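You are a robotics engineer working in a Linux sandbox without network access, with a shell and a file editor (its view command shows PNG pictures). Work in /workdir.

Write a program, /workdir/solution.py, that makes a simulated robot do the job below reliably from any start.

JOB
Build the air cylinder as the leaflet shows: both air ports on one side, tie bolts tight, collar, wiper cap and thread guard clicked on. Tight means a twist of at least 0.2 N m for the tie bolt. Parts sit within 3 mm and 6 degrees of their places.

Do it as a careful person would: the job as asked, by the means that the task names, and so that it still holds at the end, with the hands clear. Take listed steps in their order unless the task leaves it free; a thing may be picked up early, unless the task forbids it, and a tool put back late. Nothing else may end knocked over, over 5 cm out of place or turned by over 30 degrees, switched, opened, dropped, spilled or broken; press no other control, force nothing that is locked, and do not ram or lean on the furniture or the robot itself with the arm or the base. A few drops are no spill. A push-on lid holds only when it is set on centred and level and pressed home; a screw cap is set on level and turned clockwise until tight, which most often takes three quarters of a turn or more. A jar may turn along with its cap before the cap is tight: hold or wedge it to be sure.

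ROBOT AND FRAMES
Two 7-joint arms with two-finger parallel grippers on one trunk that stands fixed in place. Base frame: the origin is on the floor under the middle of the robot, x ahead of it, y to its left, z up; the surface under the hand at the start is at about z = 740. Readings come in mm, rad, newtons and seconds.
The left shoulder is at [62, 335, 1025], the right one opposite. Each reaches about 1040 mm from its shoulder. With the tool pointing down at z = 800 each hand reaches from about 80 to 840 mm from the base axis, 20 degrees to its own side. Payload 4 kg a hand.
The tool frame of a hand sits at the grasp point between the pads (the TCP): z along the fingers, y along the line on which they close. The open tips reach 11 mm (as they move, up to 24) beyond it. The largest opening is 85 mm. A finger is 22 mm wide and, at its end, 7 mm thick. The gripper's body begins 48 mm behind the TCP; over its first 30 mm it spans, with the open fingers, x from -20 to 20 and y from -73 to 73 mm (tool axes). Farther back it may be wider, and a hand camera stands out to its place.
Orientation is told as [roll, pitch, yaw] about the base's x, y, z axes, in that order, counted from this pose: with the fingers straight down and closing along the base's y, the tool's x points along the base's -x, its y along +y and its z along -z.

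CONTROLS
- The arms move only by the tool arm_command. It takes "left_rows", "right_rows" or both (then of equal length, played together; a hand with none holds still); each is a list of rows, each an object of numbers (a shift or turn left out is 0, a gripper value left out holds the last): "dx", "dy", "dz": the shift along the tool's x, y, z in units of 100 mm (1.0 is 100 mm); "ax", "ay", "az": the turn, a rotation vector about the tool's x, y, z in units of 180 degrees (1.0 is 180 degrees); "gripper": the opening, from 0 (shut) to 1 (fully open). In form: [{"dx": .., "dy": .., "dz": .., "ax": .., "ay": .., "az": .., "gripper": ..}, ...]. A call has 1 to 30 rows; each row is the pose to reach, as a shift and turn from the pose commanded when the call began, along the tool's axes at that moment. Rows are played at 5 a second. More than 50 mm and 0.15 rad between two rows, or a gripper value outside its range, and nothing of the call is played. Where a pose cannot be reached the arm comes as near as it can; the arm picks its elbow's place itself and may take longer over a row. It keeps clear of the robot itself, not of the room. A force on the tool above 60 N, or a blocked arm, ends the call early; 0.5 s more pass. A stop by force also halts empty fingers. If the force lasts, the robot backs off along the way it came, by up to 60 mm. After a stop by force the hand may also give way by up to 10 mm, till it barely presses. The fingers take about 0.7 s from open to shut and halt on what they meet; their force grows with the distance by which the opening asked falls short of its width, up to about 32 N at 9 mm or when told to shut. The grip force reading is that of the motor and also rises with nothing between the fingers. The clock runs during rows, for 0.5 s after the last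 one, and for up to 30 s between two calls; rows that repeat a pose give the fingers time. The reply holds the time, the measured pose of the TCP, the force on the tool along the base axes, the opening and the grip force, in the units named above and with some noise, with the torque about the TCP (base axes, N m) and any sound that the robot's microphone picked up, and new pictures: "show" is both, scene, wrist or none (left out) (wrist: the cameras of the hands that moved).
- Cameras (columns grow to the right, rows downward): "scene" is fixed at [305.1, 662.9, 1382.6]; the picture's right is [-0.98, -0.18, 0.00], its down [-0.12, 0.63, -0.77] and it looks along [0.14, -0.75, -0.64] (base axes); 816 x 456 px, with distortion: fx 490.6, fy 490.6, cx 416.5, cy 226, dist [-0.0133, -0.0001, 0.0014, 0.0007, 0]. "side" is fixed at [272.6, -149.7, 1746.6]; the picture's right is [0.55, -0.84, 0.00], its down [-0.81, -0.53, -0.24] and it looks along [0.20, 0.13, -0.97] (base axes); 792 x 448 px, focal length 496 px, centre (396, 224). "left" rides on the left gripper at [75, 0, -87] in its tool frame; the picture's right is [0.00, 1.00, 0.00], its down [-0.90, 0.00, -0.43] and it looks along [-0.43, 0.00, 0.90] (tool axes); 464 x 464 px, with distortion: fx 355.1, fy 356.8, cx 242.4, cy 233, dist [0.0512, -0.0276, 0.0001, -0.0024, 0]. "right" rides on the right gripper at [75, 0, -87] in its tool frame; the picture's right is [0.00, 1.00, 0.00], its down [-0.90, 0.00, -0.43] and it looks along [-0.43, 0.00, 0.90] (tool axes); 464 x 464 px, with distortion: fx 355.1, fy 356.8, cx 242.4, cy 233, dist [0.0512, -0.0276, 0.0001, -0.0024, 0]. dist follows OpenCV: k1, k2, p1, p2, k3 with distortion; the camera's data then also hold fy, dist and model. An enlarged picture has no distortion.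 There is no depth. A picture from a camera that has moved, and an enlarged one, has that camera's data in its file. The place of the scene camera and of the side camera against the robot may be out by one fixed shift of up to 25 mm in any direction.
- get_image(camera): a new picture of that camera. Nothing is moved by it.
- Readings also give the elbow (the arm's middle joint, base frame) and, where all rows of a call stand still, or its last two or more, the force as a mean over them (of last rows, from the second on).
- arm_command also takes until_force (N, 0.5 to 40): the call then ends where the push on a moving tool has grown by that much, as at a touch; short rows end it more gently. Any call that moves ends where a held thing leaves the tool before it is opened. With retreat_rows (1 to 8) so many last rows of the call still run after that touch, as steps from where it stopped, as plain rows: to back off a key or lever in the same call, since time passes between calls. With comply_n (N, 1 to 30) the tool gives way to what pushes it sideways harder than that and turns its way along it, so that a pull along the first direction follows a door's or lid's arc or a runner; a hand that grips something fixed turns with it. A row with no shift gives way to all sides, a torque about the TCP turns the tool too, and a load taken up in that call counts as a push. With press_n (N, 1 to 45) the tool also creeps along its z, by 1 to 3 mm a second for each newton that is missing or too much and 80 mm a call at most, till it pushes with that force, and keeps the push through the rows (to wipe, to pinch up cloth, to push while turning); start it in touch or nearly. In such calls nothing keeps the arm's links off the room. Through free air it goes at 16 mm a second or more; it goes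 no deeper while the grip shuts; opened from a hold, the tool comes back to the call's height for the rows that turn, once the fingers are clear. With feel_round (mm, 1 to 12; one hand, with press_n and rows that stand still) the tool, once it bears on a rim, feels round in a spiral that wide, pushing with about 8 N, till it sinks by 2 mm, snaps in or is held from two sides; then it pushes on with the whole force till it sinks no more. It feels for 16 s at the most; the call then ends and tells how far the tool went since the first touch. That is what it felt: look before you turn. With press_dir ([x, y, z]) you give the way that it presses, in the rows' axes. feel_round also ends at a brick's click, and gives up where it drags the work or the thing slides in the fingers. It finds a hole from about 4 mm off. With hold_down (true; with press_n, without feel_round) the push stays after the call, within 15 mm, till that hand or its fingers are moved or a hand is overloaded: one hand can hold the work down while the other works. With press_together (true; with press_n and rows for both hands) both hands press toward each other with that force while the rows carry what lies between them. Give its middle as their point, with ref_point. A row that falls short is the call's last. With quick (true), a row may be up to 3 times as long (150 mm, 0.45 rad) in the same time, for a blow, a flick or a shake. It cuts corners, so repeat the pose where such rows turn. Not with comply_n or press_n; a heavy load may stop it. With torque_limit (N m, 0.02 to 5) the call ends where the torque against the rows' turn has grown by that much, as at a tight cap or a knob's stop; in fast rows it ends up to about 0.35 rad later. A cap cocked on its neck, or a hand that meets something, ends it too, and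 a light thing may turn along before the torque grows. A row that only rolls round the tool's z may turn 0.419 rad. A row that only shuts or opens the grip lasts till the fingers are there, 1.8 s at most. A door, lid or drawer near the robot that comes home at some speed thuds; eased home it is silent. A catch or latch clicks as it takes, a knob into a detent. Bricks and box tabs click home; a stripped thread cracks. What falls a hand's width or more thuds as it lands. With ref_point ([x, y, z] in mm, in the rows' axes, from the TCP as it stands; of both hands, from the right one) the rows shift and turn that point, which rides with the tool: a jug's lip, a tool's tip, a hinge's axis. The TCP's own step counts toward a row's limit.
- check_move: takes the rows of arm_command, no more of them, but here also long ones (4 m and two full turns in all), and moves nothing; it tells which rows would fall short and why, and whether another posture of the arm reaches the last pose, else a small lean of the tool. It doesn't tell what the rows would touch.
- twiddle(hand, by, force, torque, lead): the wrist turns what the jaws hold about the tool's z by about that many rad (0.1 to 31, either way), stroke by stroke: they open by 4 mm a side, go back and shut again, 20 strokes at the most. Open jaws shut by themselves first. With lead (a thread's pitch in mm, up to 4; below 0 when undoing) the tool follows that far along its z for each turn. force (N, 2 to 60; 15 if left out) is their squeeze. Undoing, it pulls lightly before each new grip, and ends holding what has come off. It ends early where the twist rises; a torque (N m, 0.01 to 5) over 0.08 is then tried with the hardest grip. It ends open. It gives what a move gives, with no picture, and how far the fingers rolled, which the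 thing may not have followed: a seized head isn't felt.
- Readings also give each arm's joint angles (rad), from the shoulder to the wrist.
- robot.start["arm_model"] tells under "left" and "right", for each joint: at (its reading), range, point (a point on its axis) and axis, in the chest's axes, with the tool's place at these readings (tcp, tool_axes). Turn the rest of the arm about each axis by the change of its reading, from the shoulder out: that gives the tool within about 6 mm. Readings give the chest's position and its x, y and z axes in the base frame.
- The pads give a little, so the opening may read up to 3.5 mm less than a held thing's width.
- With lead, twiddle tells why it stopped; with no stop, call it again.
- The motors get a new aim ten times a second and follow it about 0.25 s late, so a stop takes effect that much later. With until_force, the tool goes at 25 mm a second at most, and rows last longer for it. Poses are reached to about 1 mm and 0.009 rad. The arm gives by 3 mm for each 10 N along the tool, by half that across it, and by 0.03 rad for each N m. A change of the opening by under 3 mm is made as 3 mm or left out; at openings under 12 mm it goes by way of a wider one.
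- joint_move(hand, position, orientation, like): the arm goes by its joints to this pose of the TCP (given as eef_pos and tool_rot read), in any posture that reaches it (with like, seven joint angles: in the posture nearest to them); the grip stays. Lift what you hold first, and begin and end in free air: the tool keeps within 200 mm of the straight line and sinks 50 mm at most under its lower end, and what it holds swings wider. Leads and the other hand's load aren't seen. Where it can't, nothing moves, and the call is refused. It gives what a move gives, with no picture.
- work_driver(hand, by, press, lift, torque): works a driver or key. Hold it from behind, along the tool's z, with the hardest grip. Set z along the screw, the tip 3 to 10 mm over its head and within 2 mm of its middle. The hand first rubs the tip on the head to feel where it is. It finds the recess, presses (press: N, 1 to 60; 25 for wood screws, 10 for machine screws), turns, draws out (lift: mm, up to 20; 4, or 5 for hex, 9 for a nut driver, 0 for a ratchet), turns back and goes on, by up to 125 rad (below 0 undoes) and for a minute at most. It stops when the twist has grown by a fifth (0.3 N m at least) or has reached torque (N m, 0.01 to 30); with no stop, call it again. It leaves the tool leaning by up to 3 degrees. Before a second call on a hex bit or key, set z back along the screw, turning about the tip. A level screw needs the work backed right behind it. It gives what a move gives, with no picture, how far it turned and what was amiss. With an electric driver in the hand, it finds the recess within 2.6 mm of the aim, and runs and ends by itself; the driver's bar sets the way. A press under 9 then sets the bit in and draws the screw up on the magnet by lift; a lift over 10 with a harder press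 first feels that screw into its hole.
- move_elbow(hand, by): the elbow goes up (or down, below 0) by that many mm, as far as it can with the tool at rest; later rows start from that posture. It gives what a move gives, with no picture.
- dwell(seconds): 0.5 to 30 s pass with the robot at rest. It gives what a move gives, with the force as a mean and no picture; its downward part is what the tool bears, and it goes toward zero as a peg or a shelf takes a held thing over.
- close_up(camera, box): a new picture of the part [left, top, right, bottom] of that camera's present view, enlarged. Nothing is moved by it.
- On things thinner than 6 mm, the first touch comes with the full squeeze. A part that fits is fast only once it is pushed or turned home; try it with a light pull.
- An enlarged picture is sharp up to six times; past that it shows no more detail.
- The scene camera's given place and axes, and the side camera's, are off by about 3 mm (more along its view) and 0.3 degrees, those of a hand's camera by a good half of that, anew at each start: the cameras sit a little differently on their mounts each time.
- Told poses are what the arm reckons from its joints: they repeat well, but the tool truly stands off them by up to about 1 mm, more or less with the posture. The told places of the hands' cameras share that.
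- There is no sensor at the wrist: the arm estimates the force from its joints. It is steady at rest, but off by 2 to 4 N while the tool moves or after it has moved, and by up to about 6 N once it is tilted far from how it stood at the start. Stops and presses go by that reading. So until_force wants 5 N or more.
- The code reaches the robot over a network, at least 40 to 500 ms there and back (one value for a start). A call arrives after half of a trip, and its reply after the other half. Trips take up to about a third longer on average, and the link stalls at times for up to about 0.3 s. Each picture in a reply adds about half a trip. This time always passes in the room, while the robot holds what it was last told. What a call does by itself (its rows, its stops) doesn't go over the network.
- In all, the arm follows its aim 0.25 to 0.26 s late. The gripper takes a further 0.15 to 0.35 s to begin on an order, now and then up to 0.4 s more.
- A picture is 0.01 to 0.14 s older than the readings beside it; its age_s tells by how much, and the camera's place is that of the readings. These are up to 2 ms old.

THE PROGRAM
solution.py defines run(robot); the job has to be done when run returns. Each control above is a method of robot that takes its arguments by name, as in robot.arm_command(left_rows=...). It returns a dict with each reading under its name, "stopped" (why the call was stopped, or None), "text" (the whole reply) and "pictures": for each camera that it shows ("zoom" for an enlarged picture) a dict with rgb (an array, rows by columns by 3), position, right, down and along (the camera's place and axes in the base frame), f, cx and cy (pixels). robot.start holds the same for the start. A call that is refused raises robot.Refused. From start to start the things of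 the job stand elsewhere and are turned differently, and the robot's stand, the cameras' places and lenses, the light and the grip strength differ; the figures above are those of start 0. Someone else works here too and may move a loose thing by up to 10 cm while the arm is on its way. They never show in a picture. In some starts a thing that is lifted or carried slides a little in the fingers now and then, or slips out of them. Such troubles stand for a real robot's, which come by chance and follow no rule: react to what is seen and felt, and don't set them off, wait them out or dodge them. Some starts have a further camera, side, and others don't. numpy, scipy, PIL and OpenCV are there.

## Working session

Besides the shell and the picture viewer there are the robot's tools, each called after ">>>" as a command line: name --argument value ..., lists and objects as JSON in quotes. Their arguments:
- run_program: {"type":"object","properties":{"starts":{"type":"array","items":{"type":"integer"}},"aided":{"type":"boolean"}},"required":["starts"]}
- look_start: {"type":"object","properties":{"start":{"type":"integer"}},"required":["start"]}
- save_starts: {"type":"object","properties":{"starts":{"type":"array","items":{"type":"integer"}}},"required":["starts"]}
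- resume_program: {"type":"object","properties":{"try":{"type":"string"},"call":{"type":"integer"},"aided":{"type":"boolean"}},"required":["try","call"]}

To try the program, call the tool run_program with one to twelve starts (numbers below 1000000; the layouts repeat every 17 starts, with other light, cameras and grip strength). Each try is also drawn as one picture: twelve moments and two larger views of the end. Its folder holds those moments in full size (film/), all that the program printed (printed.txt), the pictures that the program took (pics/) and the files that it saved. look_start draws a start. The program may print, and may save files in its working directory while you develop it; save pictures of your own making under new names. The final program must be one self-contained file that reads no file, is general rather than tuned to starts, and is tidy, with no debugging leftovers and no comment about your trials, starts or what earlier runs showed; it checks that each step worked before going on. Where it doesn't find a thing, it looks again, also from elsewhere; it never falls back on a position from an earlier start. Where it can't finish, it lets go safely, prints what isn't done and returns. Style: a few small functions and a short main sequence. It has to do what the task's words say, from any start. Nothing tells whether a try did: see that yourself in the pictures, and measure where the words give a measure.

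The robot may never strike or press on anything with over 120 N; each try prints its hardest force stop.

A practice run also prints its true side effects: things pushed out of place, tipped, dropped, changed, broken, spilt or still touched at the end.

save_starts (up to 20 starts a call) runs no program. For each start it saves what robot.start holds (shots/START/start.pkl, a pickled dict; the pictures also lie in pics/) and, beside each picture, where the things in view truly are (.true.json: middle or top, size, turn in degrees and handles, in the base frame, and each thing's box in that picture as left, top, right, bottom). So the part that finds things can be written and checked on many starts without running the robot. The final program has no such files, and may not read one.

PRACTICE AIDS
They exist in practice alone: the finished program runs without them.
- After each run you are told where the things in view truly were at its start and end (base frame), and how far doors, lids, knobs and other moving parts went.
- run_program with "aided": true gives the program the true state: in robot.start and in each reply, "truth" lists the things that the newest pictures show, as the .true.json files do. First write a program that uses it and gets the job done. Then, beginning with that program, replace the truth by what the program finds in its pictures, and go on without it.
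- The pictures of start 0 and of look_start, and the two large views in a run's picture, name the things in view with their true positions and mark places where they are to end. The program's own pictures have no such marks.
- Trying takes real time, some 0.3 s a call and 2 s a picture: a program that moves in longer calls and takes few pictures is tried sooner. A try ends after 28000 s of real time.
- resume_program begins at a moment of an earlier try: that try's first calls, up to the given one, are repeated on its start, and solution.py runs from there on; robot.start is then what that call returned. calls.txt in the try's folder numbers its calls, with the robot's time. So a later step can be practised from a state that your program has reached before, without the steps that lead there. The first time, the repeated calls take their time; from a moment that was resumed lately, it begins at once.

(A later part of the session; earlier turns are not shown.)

View /workdir/m1.png

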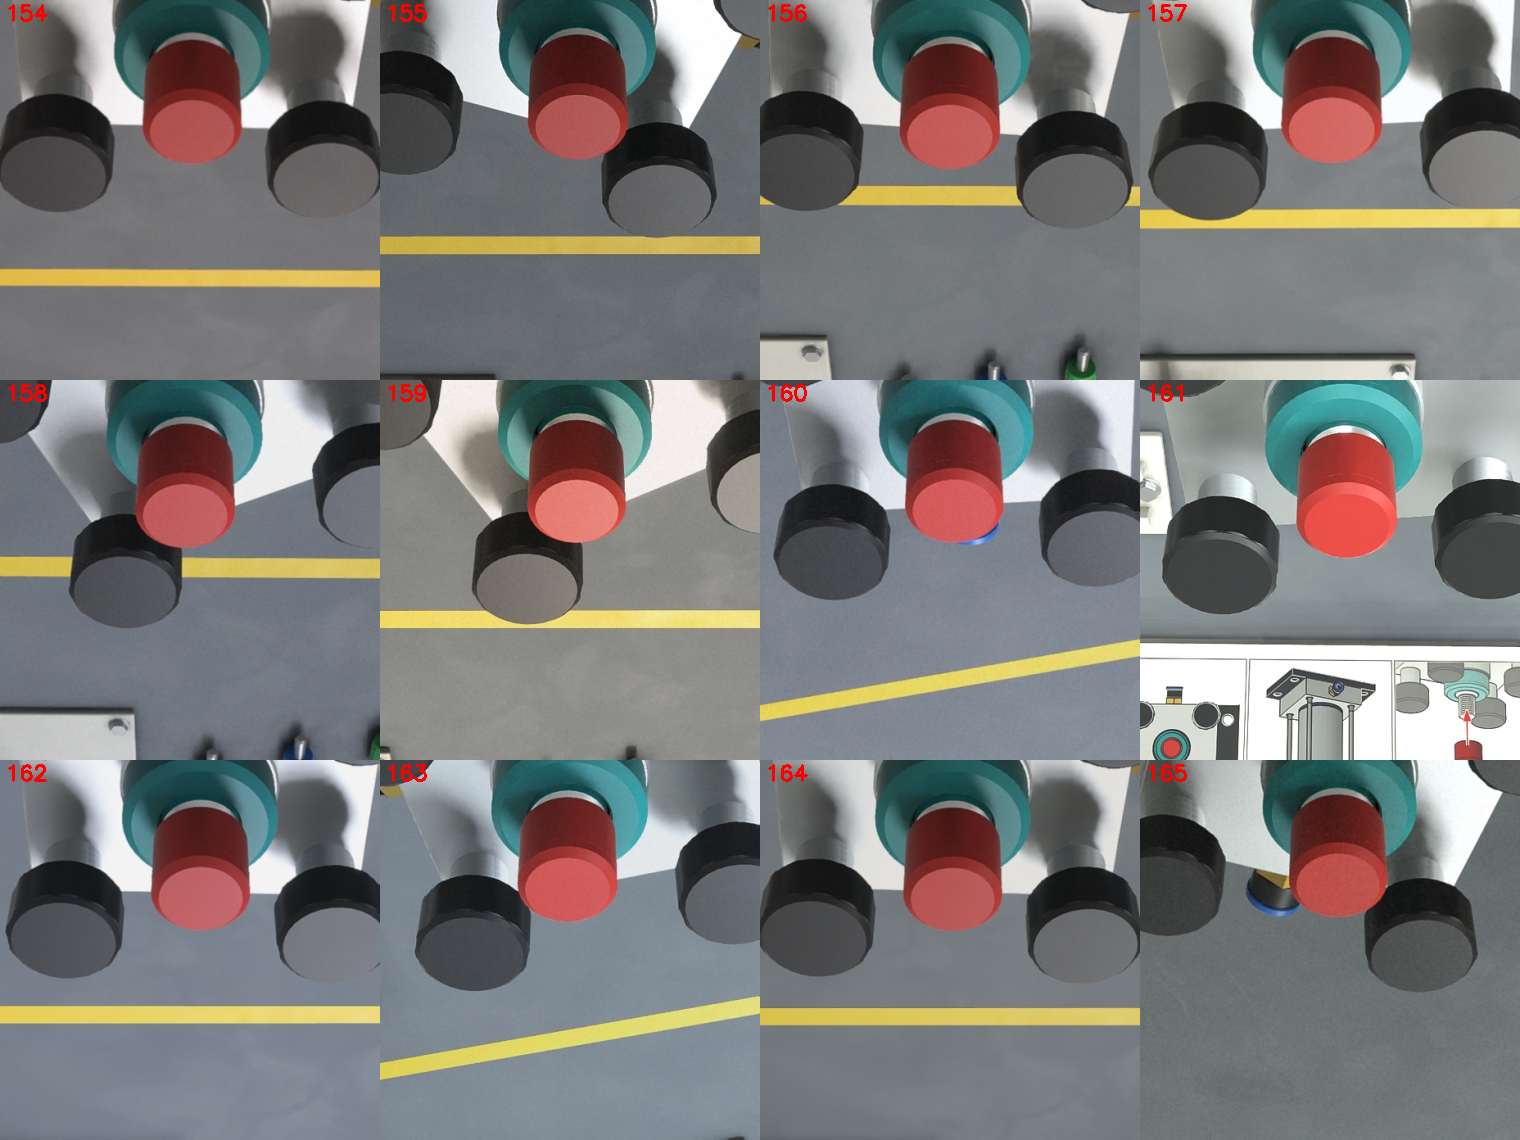

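```bash
cd /workdir && sed -n 1,640p solution.py
```

```text
"""Assembles the air cylinder of the leaflet with two arms and their hand cameras.

Parts are found and measured by fitting their known outlines to the pictures. Grasps and paths
are chosen against a height map of the bench. Lengths are in mm, angles in rad; a pose is a
point and a rotation matrix, and the point of a part is the middle of its underside.
"""
from dataclasses import dataclass, replace
from functools import lru_cache
from itertools import product

import cv2
import numpy as np
from scipy.optimize import least_squares
from scipy.spatial.transform import Rotation

TABLE = 740.0
LEVEL = np.eye(3)
UP = np.array([0.0, 0.0, 1.0])
DOWN = np.diag([-1.0, 1.0, -1.0])
SPINS = np.radians(np.arange(0, 360, 15))


class Trouble(Exception):
    """A step did not work out."""


# ---------------------------------------------------------------- geometry

def turn(vector):
    return Rotation.from_rotvec(vector).as_matrix()


def rz(angle):
    c, s = np.cos(angle), np.sin(angle)
    return np.array([[c, -s, 0], [s, c, 0], [0, 0, 1]])


def ry(angle):
    c, s = np.cos(angle), np.sin(angle)
    return np.array([[c, 0, s], [0, 1, 0], [-s, 0, c]])


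def tool(yaw, lean=0.0):
    """Fingers down, leaning about their closing line so that the camera comes lower."""
    return rz(yaw) @ ry(-lean) @ DOWN


def unit(v):
    return v / (np.linalg.norm(v, axis=-1, keepdims=True) + 1e-9)


def gap(a, b):
    """Distance as seen from above."""
    return np.linalg.norm((np.asarray(a) - b)[..., :2], axis=-1)


def within(area, P):
    """Whether points lie over an area, given as its x range and its y range."""
    low, high = np.transpose(area)
    return ((P[..., :2] > low) & (P[..., :2] < high)).all(-1)


def heading(Q):
    return np.arctan2(Q[1, 0], Q[0, 0])


def tilt(Q):
    return np.arccos(np.clip(Q[2, 2], -1, 1))


def along(axis):
    """A frame with this z axis and a level y axis."""
    return rz(np.arctan2(axis[1], axis[0])) @ ry(np.arccos(np.clip(unit(axis)[2], -1, 1)))


def circle(r, z=0.0, n=16):
    a = np.linspace(0, 2 * np.pi, n, endpoint=False)
    return np.c_[r * np.cos(a), r * np.sin(a), np.full(n, z)]


def drum(r, low, high):
    return np.vstack([circle(r, low), circle(r, high)])


def box(xs, ys, zs, step=np.inf):
    """Corners of a box, or points about `step` apart on its faces."""
    axes = [np.linspace(a, b, max(2, int(np.ceil(abs(b - a) / step)) + 1)) for a, b in (xs, ys, zs)]
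    P = np.array(list(product(*axes)))
    return P[((P == P.min(0)) | (P == P.max(0))).any(1)]


# ---------------------------------------------------------------- the parts

class Shape:
    """A turned profile (radius, height), on a square plate with four bolt holes if `plate` is its top."""

    def __init__(self, profile, face, colour, hulls=None, plate=None, light=None):
        self.profile, self.plate = np.array(profile, float), plate
        self.radius, self.height = self.profile.max(0)
        self.face, self.colour, self.light = face, colour, light or (-0.5 if colour is METAL else -1.2, 9)
        self.hulls = hulls or [drum(self.radius, 0, self.height)]
        self.middle, core = self.height / 2 * UP, (-0.7 * self.radius, 0.7 * self.radius)
        self.bulk = np.vstack([box(core, core, (0, self.height), 14), *self.hulls])
        self.reversible = {(r, round(self.height - z, 1)) for r, z in profile} == {(r, round(z, 1)) for r, z in profile}
        section = np.zeros((int(self.height * 10) + 3, int(self.radius * 10) + 3), np.uint8)
        cv2.fillPoly(section, [np.round(self.profile * 10).astype(np.int32)], 1)
        self.section = cv2.erode(section, np.ones((3, 3)))

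    def edges(self, eye, on_side=False):
        """Points and tangents of the edges seen from `eye`, in the part's own frame; of a plate's sides only if asked."""
        curves = []

        def hoop(r, z, middle=(0, 0, 0)):
            P = circle(r, z, int(16 + 2.5 * r))
            curves.append((P + middle, unit(np.cross(UP, P))))

        def line(a, b):
            steps = np.linspace(0, 1, int(np.linalg.norm(b - a) / 2) + 3)[1:-1, None]
            curves.append((a + steps * (b - a), 0 * steps + unit(b - a)))

        above = eye[2] > self.middle[2]
        face, back = (self.plate, SPIGOT) if above else (SPIGOT, self.plate)
        profile = np.array([(r, z) for r, z in self.profile if not self.plate or (z >= face if above else z <= face)])
        for (r, z), (r2, z2) in zip(profile, np.roll(profile, -1, 0)):
            if r > 0:
                hoop(r, z)
            if r == r2 and z2 > z + 2 and gap(eye, 0) > r > 0:
                for side in (-1, 1):
                    Q = rz(np.arctan2(eye[1], eye[0]) + side * np.arccos(r / gap(eye, 0)))
                    line(Q @ [r, 0, z], Q @ [r, 0, z2])
        for k in range(4 if self.plate else 0):
            Q = rz(k * np.pi / 2)
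            line(Q @ [39.8, -39.8, face], Q @ [39.8, 39.8, face])
            for r, z in ((4.7, face), (3.2, face - 1.5)) if above else [(3.2, face)]:
                hoop(r, z, Q @ HOLE)
            if on_side and eye @ Q[:, 0] > 40:
                corners = np.c_[[39.8] * 4, [-39.8, -39.8, 39.8, 39.8], [face, back, back, face]] @ Q.T
                for a, b in zip(corners, corners[1:]):
                    line(a, b)
        P, T = map(np.vstack, zip(*curves))
        steps = np.geomspace(0.4, max(self.height, 2 * self.radius), 50)[:, None]
        X = P[:, None] + unit(eye - P)[:, None] * steps
        i, j = np.round(X[..., 2] * 10).astype(int), np.round(gap(X, 0) * 10).astype(int)
        inside = (i >= 0) & (i < self.section.shape[0]) & (j < self.section.shape[1])
        seen = ~(self.section[i * inside, j * inside] * inside).any(1)
        return P[seen], T[seen]


def ring(outer, bore, height, colour, bevel=1.0, bore_bevel=1.0, **looks):
    a, b, c, d = bore / 2, outer / 2, bore_bevel, bevel
    profile = [(a + c, 0), (b - d, 0), (b, d), (b, height - d), (b - d, height), (a + c, height), (a, height - c), (a, c)]
    return Shape(profile, (a, b, height - 0.5), colour, **looks)


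HOLE = np.array([30.0, 30.0, 0.0])
SPIGOT = 6  # how far the head reaches below its plate
METAL = (0.02, -0.03)
KNOB = Shape([(0, 133), (7.2, 133), (7.2, 147), (12.65, 147), (12.65, 159.1), (11.45, 160.2), (0, 160.2)],
             (0, 11.4, 160), METAL, hulls=[drum(12.7, 133, 160.2)], light=(-9, 0.3))
THREAD = Shape([(0, 0), (2.9, 0.2), (2.95, 16), (3, 133), (0, 133)], (0, 3, 16), METAL)  # its two ends, without the flanks
STUB = Shape([(0, 0), (3, 0), (3, 11), (0, 11)], (0, 3, 11), METAL)
# face: inner radius, outer radius and height of what shows from above; colour: log red/green, log blue/green;
# light: the range of its log brightness against the bench.
SHAPES = {
    'base': Shape([(0, 34), (24.6, 34), (24.6, 38.8), (23.4, 40), (12, 40), (12, 44), (11, 45), (9.7, 45), (8.5, 43.8),
                   (8.5, 21), (0, 21)], (26, 38, 34), METAL, plate=34,
                  hulls=[box((-40, 40), (-60, 60), (0, 10), 12), box((-40, 40), (-40, 40), (0, 34)), drum(25, 34, 40),
                         drum(12, 40, 45), box((40, 56), (-8, 8), (12, 30))]),
    'barrel seal': ring(57, 50, 4, (0.29, 0.42), 0.9, 1.1),
    'bumper ring': ring(40, 25, 8, (0.32, -0.65)),
    'piston rod': Shape([(0, 0), (7, 0), (8, 1), (8, 24), (24, 24), (24, 28.5), (23.5, 29), (12, 29), (12, 64),
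                         (10.5, 65.5), (8, 65.5), (8, 159.5), (5.8, 161), (5.8, 175), (4.8, 176), (0, 176)],
                        (13, 24, 28), METAL, hulls=[drum(24, 24, 29), drum(12, 0, 65), drum(8, 65, 160), drum(6, 160, 176)]),
    'piston seal': Shape([(13.5, 0), (15, 0), (16.8, 2), (24, 0), (24.4, 0.8), (23, 4.5), (24.4, 8.2), (24, 9), (16.8, 7),
                          (15, 9), (13.5, 9), (12.5, 8), (12.5, 1)], (12.5, 24.4, 8.5), (-0.44, 0.37)),
    'guide ring': ring(48.8, 25, 10, METAL, 0.9),
    'magnet ring': ring(47, 25, 8, (0.29, -0.16), light=(-0.7, 0.35)),
    'piston disc': ring(48.3, 16.8, 8, METAL, 1.1),
    'collar': ring(28, 16.8, 11, (0.17, -0.56), 0.8),
    'barrel': ring(57, 50, 96, METAL, 0.2, 1.4),
    'stepped seal': Shape([(20.5, 0), (23, 0), (24.5, 1.5), (24.5, 6), (28.5, 6), (28.5, 8.5), (28, 9), (21.5, 9),
                           (20.5, 8)], (20.5, 28.5, 8.5), (-0.57, -0.37)),
    'head': Shape([(16.9, 26), (16.9, 37.7), (16.6, 38), (12.8, 38), (12, 37.2), (12, 18), (8.5, 18), (8.5, 0), (19.5, 0),
                   (20.3, 0.8), (20.3, SPIGOT), (16.9, SPIGOT)], (19, 38, 26), METAL, plate=26,
                  hulls=[box((-40, 40), (-40, 40), (0, 26), 12), drum(17, 26, 38), box((40, 56), (-8, 8), (6, 24))]),
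    'tie bolt': Shape([(0, 0), (2.5, 0), (3, 0.5), (3, 16), (3, 133), *KNOB.profile[1:]], KNOB.face, METAL,
                      hulls=[drum(3, 0, 133), *KNOB.hulls], light=(-9, -0.1)),
    'guide bush': ring(23.2, 16.8, 26, (0.26, -0.4), 0.8, 0.8),
    'wiper cap': Shape([(15.5, 0), (16.2, 0.7), (16.2, 11), (14.2, 13), (8.4, 13), (8.4, 10), (13, 10), (13, 0)],
                       (8.4, 16, 12), (-0.65, -0.02)),
    'thread guard': Shape([(0, 15), (6, 15), (6, 0.8), (6.8, 0), (8.6, 0), (9.5, 0.9), (9.5, 16.2), (8, 17.7), (0, 17.7)],
                          (0, 9.4, 16.5), (0.9, 0.0)),
}


@dataclass(eq=False)
class Part:
    """A part and its pose; the x axis of the base and of the head points to the air port."""
    name: str
    at: np.ndarray
    Q: np.ndarray

    @property
    def shape(self):
        return SHAPES[self.name]

    @property
    def upright(self):
        return tilt(self.Q) < 0.2

    @property
    def gauge(self):
        """The shape by which it is measured; of a standing bolt little shows but the knob."""
        return KNOB if self.name == 'tie bolt' and self.upright else self.shape

    @property
    def middle(self):
        return self.point(self.shape.middle)

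    def point(self, local):
        return self.at + np.asarray(local, float) @ self.Q.T

    def solids(self):
        return [self.point(hull) for hull in self.shape.hulls]

    def raised(self, height):
        return Part(self.name, self.at + height * UP, self.Q)

    def reversed(self):
        """Its pose if the other end is taken for its underside."""
        return self.point(2 * self.shape.middle), self.Q @ DOWN

    def like(self, expected):
        """The part with that end for its underside that is expected to be it, if its two ends look alike."""
        flipped = self.shape.reversible and self.Q[:, 2] @ expected.Q[:, 2] < -0.5
        return Part(self.name, *self.reversed()) if flipped else self

    def showpiece(self):
        """Points round that portion of the part by which it is measured."""
        if self.shape.plate:
            return self.point(box((-40, 40), (-40, 40), (self.shape.plate, self.shape.height)))
        return self.point(np.vstack(self.gauge.hulls))


# ---------------------------------------------------------------- pictures

def edge_field(image, blur):
    """Edge strength (0 to 1) with the direction of the edge's normal as a doubled complex angle."""
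    soft = cv2.GaussianBlur(image, (0, 0), blur)
    g = cv2.Sobel(soft, -1, 1, 0) + 1j * cv2.Sobel(soft, -1, 0, 1)
    return (g * g).sum(2) / (np.linalg.norm(g, axis=2) + 20) ** 2


class View:
    """A picture with its camera.

    `hidden` marks the pixels that nearer things cover; `layers` are the pictures whose edges count.
    """

    def __init__(self, picture, correction=np.zeros(6), grey=None):
        self.told = picture
        axes = np.array([picture['right'], picture['down'], picture['along']]).T
        self.eye = picture['position'] + axes @ correction[:3]
        self.axes = axes @ turn(correction[3:] / 100)
        self.focal = np.array([picture['f'], picture.get('fy', picture['f'])])
        self.centre = np.array([picture['cx'], picture['cy']])
        self.dist = np.array(picture.get('dist', np.zeros(5)), float)
        self.rgb = picture['rgb'].astype(np.float32)
        self.soft = cv2.GaussianBlur(self.rgb, (0, 0), 0.8)
        self.hidden, self.hand = np.zeros((2, *self.rgb.shape[:2]), np.uint8)
        self.grey = np.log(np.median(self.rgb[:len(self.rgb) * 2 // 3:4, ::4], (0, 1)) + 10) if grey is None else grey
        self.layers, self.fields, self.plans = [self.rgb], {}, {}

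    def field(self, blur):
        if blur not in self.fields:
            self.fields[blur] = np.mean([edge_field(layer, blur) for layer in self.layers], 0)
        return self.fields[blur]

    def depth(self, P):
        return (P - self.eye) @ self.axes[:, 2]

    def project(self, P):
        d = (P - self.eye) @ self.axes
        x, y = np.moveaxis(np.clip(d[..., :2] / np.maximum(d[..., 2:], 1), -1.5, 1.5), -1, 0)
        k1, k2, p1, p2 = self.dist[:4]
        r2 = x * x + y * y
        s = 1 + k1 * r2 + k2 * r2 * r2 + 2 * p1 * y + 2 * p2 * x
        return np.stack([x * s + p2 * r2, y * s + p1 * r2], -1) * self.focal + self.centre

    def ray(self, uv):
        xy = cv2.undistortPoints(((np.reshape(uv, (-1, 1, 2)) - self.centre) / self.focal), np.eye(3), self.dist)[:, 0]
        return unit(np.c_[xy, np.ones(len(xy))] @ self.axes.T)

    def hide(self, solids):
        for solid in solids:
            solid = solid[self.depth(solid) > 10]
            if len(solid) > 2:
                cv2.fillConvexPoly(self.hidden, cv2.convexHull(self.project(solid).astype(np.int32)), 1)
        return self

    def hide_hand(self, solids):
        """Hides the pads, and what is black where the rest of the hand may be."""
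        light = np.log(self.soft + 10).max(2) - self.grey.max()
        self.hide(solids[4:]).hidden &= cv2.dilate((light < -0.55).astype(np.uint8), np.ones((9, 9)))
        self.hand = self.hide(solids[:4]).hidden.copy()
        return self

    def hide_only(self, solids):
        self.hidden = self.hand.copy()
        return self.hide(solids)

    def sample(self, image, uv, blank=0):
        """The image's nearest pixels; `blank` outside the picture and where it is hidden."""
        u, v = np.moveaxis(np.rint(uv).astype(int), -1, 0)
        height, width = self.hidden.shape
        cu, cv = u.clip(2, width - 3), v.clip(2, height - 3)
        return np.where((cu == u) & (cv == v) & (self.hidden[cv, cu] == 0), image[cv, cu], blank)

    def shows(self, P):
        return self.sample(self.hidden, self.project(P), 1) == 0

    def tints(self, rgb):
        """Log red/green, log blue/green and log brightness, against the picture's median."""
        c = np.log(rgb + 10) - self.grey
        return np.stack([c[..., 0] - c[..., 1], c[..., 2] - c[..., 1], c.max(-1)], -1)

    def colours(self, P):
        """The tints at those of the points that are visible."""
        u, v = np.rint(self.project(P[self.shows(P)])).astype(int).T
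        return self.tints(self.rgb[v, u]) if len(u) else np.zeros((1, 3))

    def plan(self, height, area, pixel):
        """The edge field of a level plane over `area` (x range, y range), as seen from straight above."""
        if height not in self.plans:
< truncated lines 335-368 >
...w clear they are."""
        d = np.arange(-np.ceil(3 * spread) - 1, np.ceil(3 * spread) + 1.1, 0.5)
        X = (uv[:, None] + normal[:, None] * d[:, None]).astype(np.float32)
        strips = cv2.remap(self.soft, X[..., 0], X[..., 1], cv2.INTER_LINEAR, borderMode=cv2.BORDER_REPLICATE)
        slope = np.linalg.norm(np.gradient(strips, d, axis=1), axis=2)
        bell = np.exp(-0.5 * (d / spread) ** 2)
        weight = slope * slope / (slope + 6) * bell + 1e-9
        return weight @ d / weight.sum(1), weight.sum(1) / (weight.sum(1) + 2 * bell.sum())

    def fit(self, shape, at, Q, reach, play, deep=0, frame=LEVEL):
        """The pose near a guess, also up to `deep` along the line of sight, and its score."""
        sight, fits = unit(at + Q[:, 2] * shape.face[2] - self.eye), []
        for d in np.arange(-deep, deep + 1, 1.5):
            pose = self.search(shape, at + sight * d, Q, reach)[0], Q
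            for spreads in ((6, 5, 4, 3, 3, 2), (2, 2, 1.5, 1.5, 1, 1, 1)):
                pose = refine([self], shape, *pose, play, spreads, frame)
            fits.append((*pose, self.search(shape, *pose, 0)[1]))
        return max(fits, key=lambda t: t[2] - 0.015 * gap(t[0], at))

    def in_sight(self, part):
        """The share of a part's edges that the picture can show."""
        return self.shows(part.point(part.gauge.edges((self.eye - part.at) @ part.Q)[0])).mean()


def refine(views, shape, at, Q, play, spreads, frame=LEVEL):
    """Settles an outline on the edges of the views. `play` is the expected error along the frame's axes and about them."""
    outlines = [(view, *view.outline(shape, at, Q)) for view in views]
    outlines = [(view, P, normal) for view, P, _, normal in outlines if len(P) >= 20]
    if not outlines:
        return at, Q
    x, stiffness, middle = np.zeros(6), (np.array(play) + 1e-6) ** -2.0, outlines[0][1].mean(0)
    for spread in spreads:
        A, b = np.diag(stiffness), -x * stiffness
        for view, P, normal in outlines:
            arms = (P - middle) @ turn(frame @ x[3:]).T
            P = middle + frame @ x[:3] + arms
            uv = view.project(P)
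            offset, weight = view.pull(uv, normal, spread)
            ways = [*frame.T, *(np.cross(axis, arms) for axis in frame.T)]
            J = np.array([((view.project(P + way / 1000) - uv) * normal).sum(1) * 1000 for way in ways])
            A, b = A + J * weight / 4 @ J.T, b + J * weight / 4 @ offset * 1.5
        x += np.linalg.solve(A, b)
    return middle + frame @ x[:3] + turn(frame @ x[3:]) @ (at - middle), turn(frame @ x[3:]) @ Q


# ---------------------------------------------------------------- finding parts

LONG = ('piston rod', 'barrel', 'tie bolt')
SMALL = ('collar', 'guide bush', 'wiper cap', 'thread guard')


def hue_match(tints, shape):
    return 1 / (1 + (gap(tints, [*shape.colour, 0]) / (0.12 + 0.35 * np.linalg.norm(shape.colour))) ** 4)


def colour_match(view, part):
    """The share of the part's upper face that has the right colour and is evenly bright."""
    inner, outer, height = part.gauge.face
    height -= min(5, part.shape.height / 2) * (tilt(part.Q) > 0.6)
    radii = inner + min(2, (outer - inner) / 2), (inner + outer) / 2
    seen = view.colours(part.point(np.vstack([circle(r, height, 24) for r in radii])))
    light = np.median(seen[:, 2])
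    plausible = part.gauge.light[0] < light < part.gauge.light[1]
    return plausible * np.mean(hue_match(seen, part.shape) / (1 + ((seen[:, 2] - light) / 0.55) ** 4))


def judge(view, part, reach):
    """How well the view shows the part within `reach` of this place (0 to 1), and the part moved there."""
    at, score = view.search(part.gauge, part.at, part.Q, reach)
    part = Part(part.name, at, part.Q)
    return score * colour_match(view, part) * np.sqrt(view.in_sight(part)), part


def credible(view, part, score):
    """Whether a close look bears a part out. Glare or shade may spoil its colour."""
    return score * (0.3 + 0.7 * colour_match(view, part)) > 0.14


def best_sight(views, part, reach):
    return max((judge(view, part, reach) for view in views), key=lambda t: t[0])


def face_port(view, part):
    """Turns a base or a head by quarter turns so that its x axis points to the brass and blue air port."""
    def evidence(Q):
        nut, collet = (view.colours(part.at + box((x, x + 3), (-4, 4), (z, z + 3), 2) @ Q.T) @ [1, -1, 0]
                       for x, z in ((43, part.shape.plate - 10), (51, part.shape.plate - 10)))
        return np.percentile(nut, 80) - np.percentile(collet, 20)
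    part.Q = max((part.Q @ rz(k * np.pi / 2) for k in range(4)), key=evidence)
    return evidence(part.Q)


def dark_bore(view, part):
    """Near 1 for the through bore of the head, near 0 for the shallow socket of the base."""
    darkest = np.percentile(view.colours(part.point(np.vstack([circle(r, 25) for r in (2, 5, 8)])))[:, 2], 10)
    return 1 / (1 + np.exp((darkest + 0.75) / 0.1))


@lru_cache(None)
def stencils(name, pixel):
    """The outline of a part's upper face as kernels for an edge field, one for each heading worth trying."""
    shape = SHAPES[name]
    if shape.plate:
        P, T = shape.edges(1000 * UP)
        P, T = P[gap(P, 0) > 30], T[gap(P, 0) > 30]
    else:
        P = np.vstack([circle(r, 0, 90) for r in shape.face[:2] if r > 0])
        T = unit(np.cross(UP, P))
    half, kernels = int(gap(P, 0).max() / pixel) + 2, []
    for yaw in np.radians(np.arange(0, 90, 5) if shape.plate else [0]):
        kernel = np.zeros((2 * half + 1,) * 2, complex)
        i, j, _ = (np.rint(P @ rz(yaw).T / pixel).astype(int).clip(-half, half) + half).T
        np.add.at(kernel, (j, i), -(T @ rz(yaw).T @ [1, 1j, 0]) ** 2 / len(P))
        kernels.append((yaw, kernel))
    return kernels


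def upright_candidates(view, name, floor, area, most=4, pixel=1.25):
    """Places in `area` (x range, y range) where the part may stand at height `floor`, with their scores."""
    shape = SHAPES[name]
    area = tuple((max(low, middle - 320), min(high, middle + 320)) for (low, high), middle in zip(area, view.eye))
    if any(high - low < 60 for low, high in area):
        return []
    x, y, uv, field = view.plan(4 * round((floor + shape.face[2]) / 4), area, pixel)
    field = field * (view.sample(view.hidden, uv, 1) == 0)
    yaws, kernels = zip(*stencils(name, pixel))
    maps = np.array([cv2.filter2D(field.real, -1, k.real) + cv2.filter2D(field.imag, -1, k.imag) for k in kernels])
    best, found = maps.max(0), []
    for _ in range(5 * most):
        j, i = np.unravel_index(best.argmax(), best.shape)
        if best[j, i] < 0.05 or len(found) == most:
            break
        cv2.circle(best, (i, j), int(0.6 * shape.face[1] / pixel), -1, -1)
        part = Part(name, np.array([x[j, i], y[j, i], floor]), rz(yaws[maps[:, j, i].argmax()]))
        if colour_match(view, part) > 0.2:
            score, part = judge(view, part, 2)
            if shape.plate:
                score *= np.clip(face_port(view, part), 0.5, 1)
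            if shape.plate and floor == TABLE:
                score *= 1 - 0.6 * abs(dark_bore(view, part) - (name == 'head'))
            found.append((score, part))
    return found


def walls(shape):
    """The straight stretches of a profile, as radius, lower end and upper end."""
    return [(r, z, z2) for (r, z), (r2, z2) in zip(shape.profile, shape.profile[1:]) if r == r2 and z2 > z + 2]


def long_evidence(view, shape, at, axis):
    """For many places and axes of a long part: how well the edges show both of its flanks, and its rims."""
    flanks = np.array([(0.9 * r, z) for r, a, b in walls(shape) for z in np.arange(a + 2, b, 4)])
    rims = np.array([(r, z) for r, a, b in walls(shape) for z in (a, b)])
    across = unit(np.cross(axis, at - view.eye))
    course = (unit(view.project(at + shape.height * axis) - view.project(at)) @ [1, -1j])[:, None] ** 2

    def edges(P, way):
        uv = view.project(at[:, None] + P[:, :1] * way[:, None] + P[:, 1:] * axis[:, None])
        return (view.sample(view.field(1.0), uv) * course).real

    return (np.minimum(-edges(flanks, across), -edges(flanks, -across)).clip(0) @ np.sqrt(flanks[:, 0])
            + sum(edges(rims, side * np.cross(axis, across)) for side in (-1, 1)) @ np.sqrt(rims[:, 0]) / 2)


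def along_edges(view, shape, area):
    """For each straight edge in the picture: the places and axes in which a long part on the table fits it best."""
    shaft, low, high = max(walls(shape), key=lambda wall: wall[2] - wall[1])
    segments, guesses = cv2.createLineSegmentDetector().detect(view.rgb.mean(2).astype(np.uint8))[0], []
    for ends in [] if segments is None else segments.reshape(-1, 2, 2).astype(float):
        first, last = view.ray(ends)
        sight, across = unit(first + last), unit(np.cross(first, last))
        distance = (view.eye[2] - TABLE - 30) / max(-sight[2], 0.1)
        if (not 0.2 * (high - low) < np.linalg.norm(last - first) * distance < 1.3 * shape.height
                or view.sample(view.hidden, ends.mean(0), 1) or not within(area, view.eye + distance * sight)):
            continue
        angle = np.radians(np.arange(0, 360, 3))[:, None]
        axes = np.cos(angle) * sight + np.sin(angle) * unit(last - first)
        axes = axes[(axes[:, 2] > -0.4) & (abs(axes @ sight) < 0.9)]
        lift = (np.outer(gap(axes, 0), shape.profile[:, 0]) - np.outer(axes[:, 2], shape.profile[:, 1])).max(1)
        choices = product(range(len(axes)), np.arange(low, high, 3), np.linspace(-shaft, shaft, 5))
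        k, station, offset = np.array(list(choices)).T
        axis, lift = axes[k.astype(int)], lift[k.astype(int)]
        at = view.eye + offset[:, None] * across - station[:, None] * axis
        at += sight * ((TABLE + lift - at[:, 2]) / sight[2])[:, None]
        scores = long_evidence(view, shape, at, axis) - 100 * ~(within(area, at) & within(area, at + shape.height * axis))
        best = np.argsort(-scores)[:min(1000, (scores > 0).sum())]
        guesses += [(scores.max(), at[best], axis[best])] * (len(best) > 0)
    return sorted(guesses, key=lambda t: -t[0])[:8]


def long_guesses(views, name, area):
    """Rough poses in which a long part may lie or lean on the table, with their evidence."""
    guesses = []
    for _, at, axis in [guess for view in views for guess in along_edges(view, SHAPES[name], area)]:
        scores = sum(long_evidence(view, SHAPES[name], at, axis) for view in views)
        part = Part(name, at[scores.argmax()], along(axis[scores.argmax()]))
        guesses.append((scores.max() / (0.5 + sum(view.in_sight(part) for view in views)), part))
    return guesses


def blobs(views, name, points):
    """Those three of the points at which the views most agree on the colour of a part, or on edges if it is grey."""
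    shape, votes, seen, found = SHAPES[name], 0, 0.4, []
    for view in views:
        likeness = abs(view.field(1.0)) if shape.colour is METAL else hue_match(view.tints(view.soft), shape) ** 3
        spread, uv = 0.75 * shape.face[1] * view.focal[0] / (view.eye[2] - TABLE), view.project(points)
        votes = votes + np.sqrt(view.sample(cv2.GaussianBlur(likeness * (view.hidden == 0), (0, 0), spread), uv))
        seen = seen + (view.sample(view.hidden, uv, 1) == 0)
    votes = votes / seen
    for _ in range(3):
        found.append(points[votes.argmax()])
        votes[gap(points, found[-1]) < 50] = 0
    return found


def short_guesses(views, name, middle):
    """Rough poses, at any tilt, of a short part whose middle is near this point, with their evidence."""
    shape, guesses = SHAPES[name], []
    shifts = np.array(list(product(np.linspace(-12, 12, 11), repeat=3)))
    for slope in np.linspace(0, np.pi, 13)[:7 if shape.reversible else 13]:
        yaws = np.linspace(0, 2 * np.pi, max(1, int(24 * np.sin(slope))), False)
        for yaw, spin in product(yaws, SPINS[:6 if shape.plate else 1]):
            Q = rz(yaw) @ ry(-slope) @ rz(spin)
            at = np.maximum(middle - Q @ shape.middle, [-np.inf, -np.inf, TABLE - (np.vstack(shape.hulls) @ Q[2]).min()])
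            outlines = [(view, view.outline(shape, at, Q)) for view in views]
            scores = sum(view.scores([x[::len(P) // 90 + 1] for x in (P, *rest)], shifts, 1.6)
                         for view, (P, *rest) in outlines if len(P) >= 20) + 0 * shifts[:, 0]
            guesses.append((scores.max(), Part(name, at + shifts[scores.argmax()], Q)))
    return guesses


def agreement(views, part):
    """How well the views show the part (0 to 1), as far as they have it in sight."""
    return sum(judge(view, part, 1)[0] for view in views) / (sum(np.sqrt(view.in_sight(part)) for view in views) + 0.3)


def settled(views, guesses):
    """The best of these rough poses fitted to all views, with their scores, the best first."""
    found = []
    for _, part in sorted(guesses, key=lambda t: -t[0])[:16]:
        for spreads in ((4, 3, 3, 2, 2), (2, 1.5, 1.5, 1, 1, 1)):
            part.at, part.Q = refine(views, part.shape, part.at, part.Q, (3, 3, 3, 0.1, 0.1, 0.1), spreads)
        found.append((agreement(views, part), part))
    return sorted(found, key=lambda t: -t[0])


def locate(views, corners, around, reach):
    """The level pose of a fixture, near `around`, in which its outline through `corners` fits the views best."""
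    sides = [np.linspace(a, b, int(np.linalg.norm(b - a) / 14) + 3) for a, b in zip(corners, np.roll(corners, -1, 0))]
    P, T = np.vstack([side[1:-1] for side in sides]), np.vstack([unit(side[2:] - side[1:-1]) for side in sides])
    at, yaw = np.array(around, float), 0.0
    for reach, step, sweep, blur in ((reach, 6, 0.2, 3.0), (12, 1.5, 0.04, 1.0)):
        ticks = np.arange(-reach, reach + 1, step)
        places, yaws = at + list(product(ticks, ticks, [0])), yaw + np.linspace(-sweep, sweep, 9)
        scores = np.zeros((len(yaws), len(places)))
        for (k, angle), view in product(enumerate(yaws), views):
            X = P @ rz(angle).T
            tangent = unit(view.project(at + X + T @ rz(angle).T) - view.project(at + X)) @ [1, -1j]
            scores[k] -= (view.sample(view.field(blur), view.project(places[:, None] + X)) * tangent ** 2).real.mean(1)
        k, i = np.unravel_index(scores.argmax(), scores.shape)
        at, yaw = places[i], yaws[k]
    return at, rz(yaw), scores.max()


# ---------------------------------------------------------------- the bench

MARGINS = (-2, 0, 2, 4, 8, 14, 24)
CROWDING = np.array([np.inf, 16, 8, 4, 2, 0.8, 0.3, 0])  # cost by the number of margins that are kept
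RACK_TOP = np.array([(-25, -43, 42), (25, -43, 42), (25, -267, 42), (-25, -267, 42)], float)
LEAFLET_FACE = np.array([(0, -210, 1), (0, 210, 1), (145, 210, 251), (145, -210, 251)], float)
RAILS = 13.7  # the barrel seal is laid out on two rails of this height
YELLOW = np.array([0.14, -0.7, 0])  # the tint of the tape, and of the table's wooden edge
# Distinct colours come first, so that the grey parts are looked for among fewer things.
```

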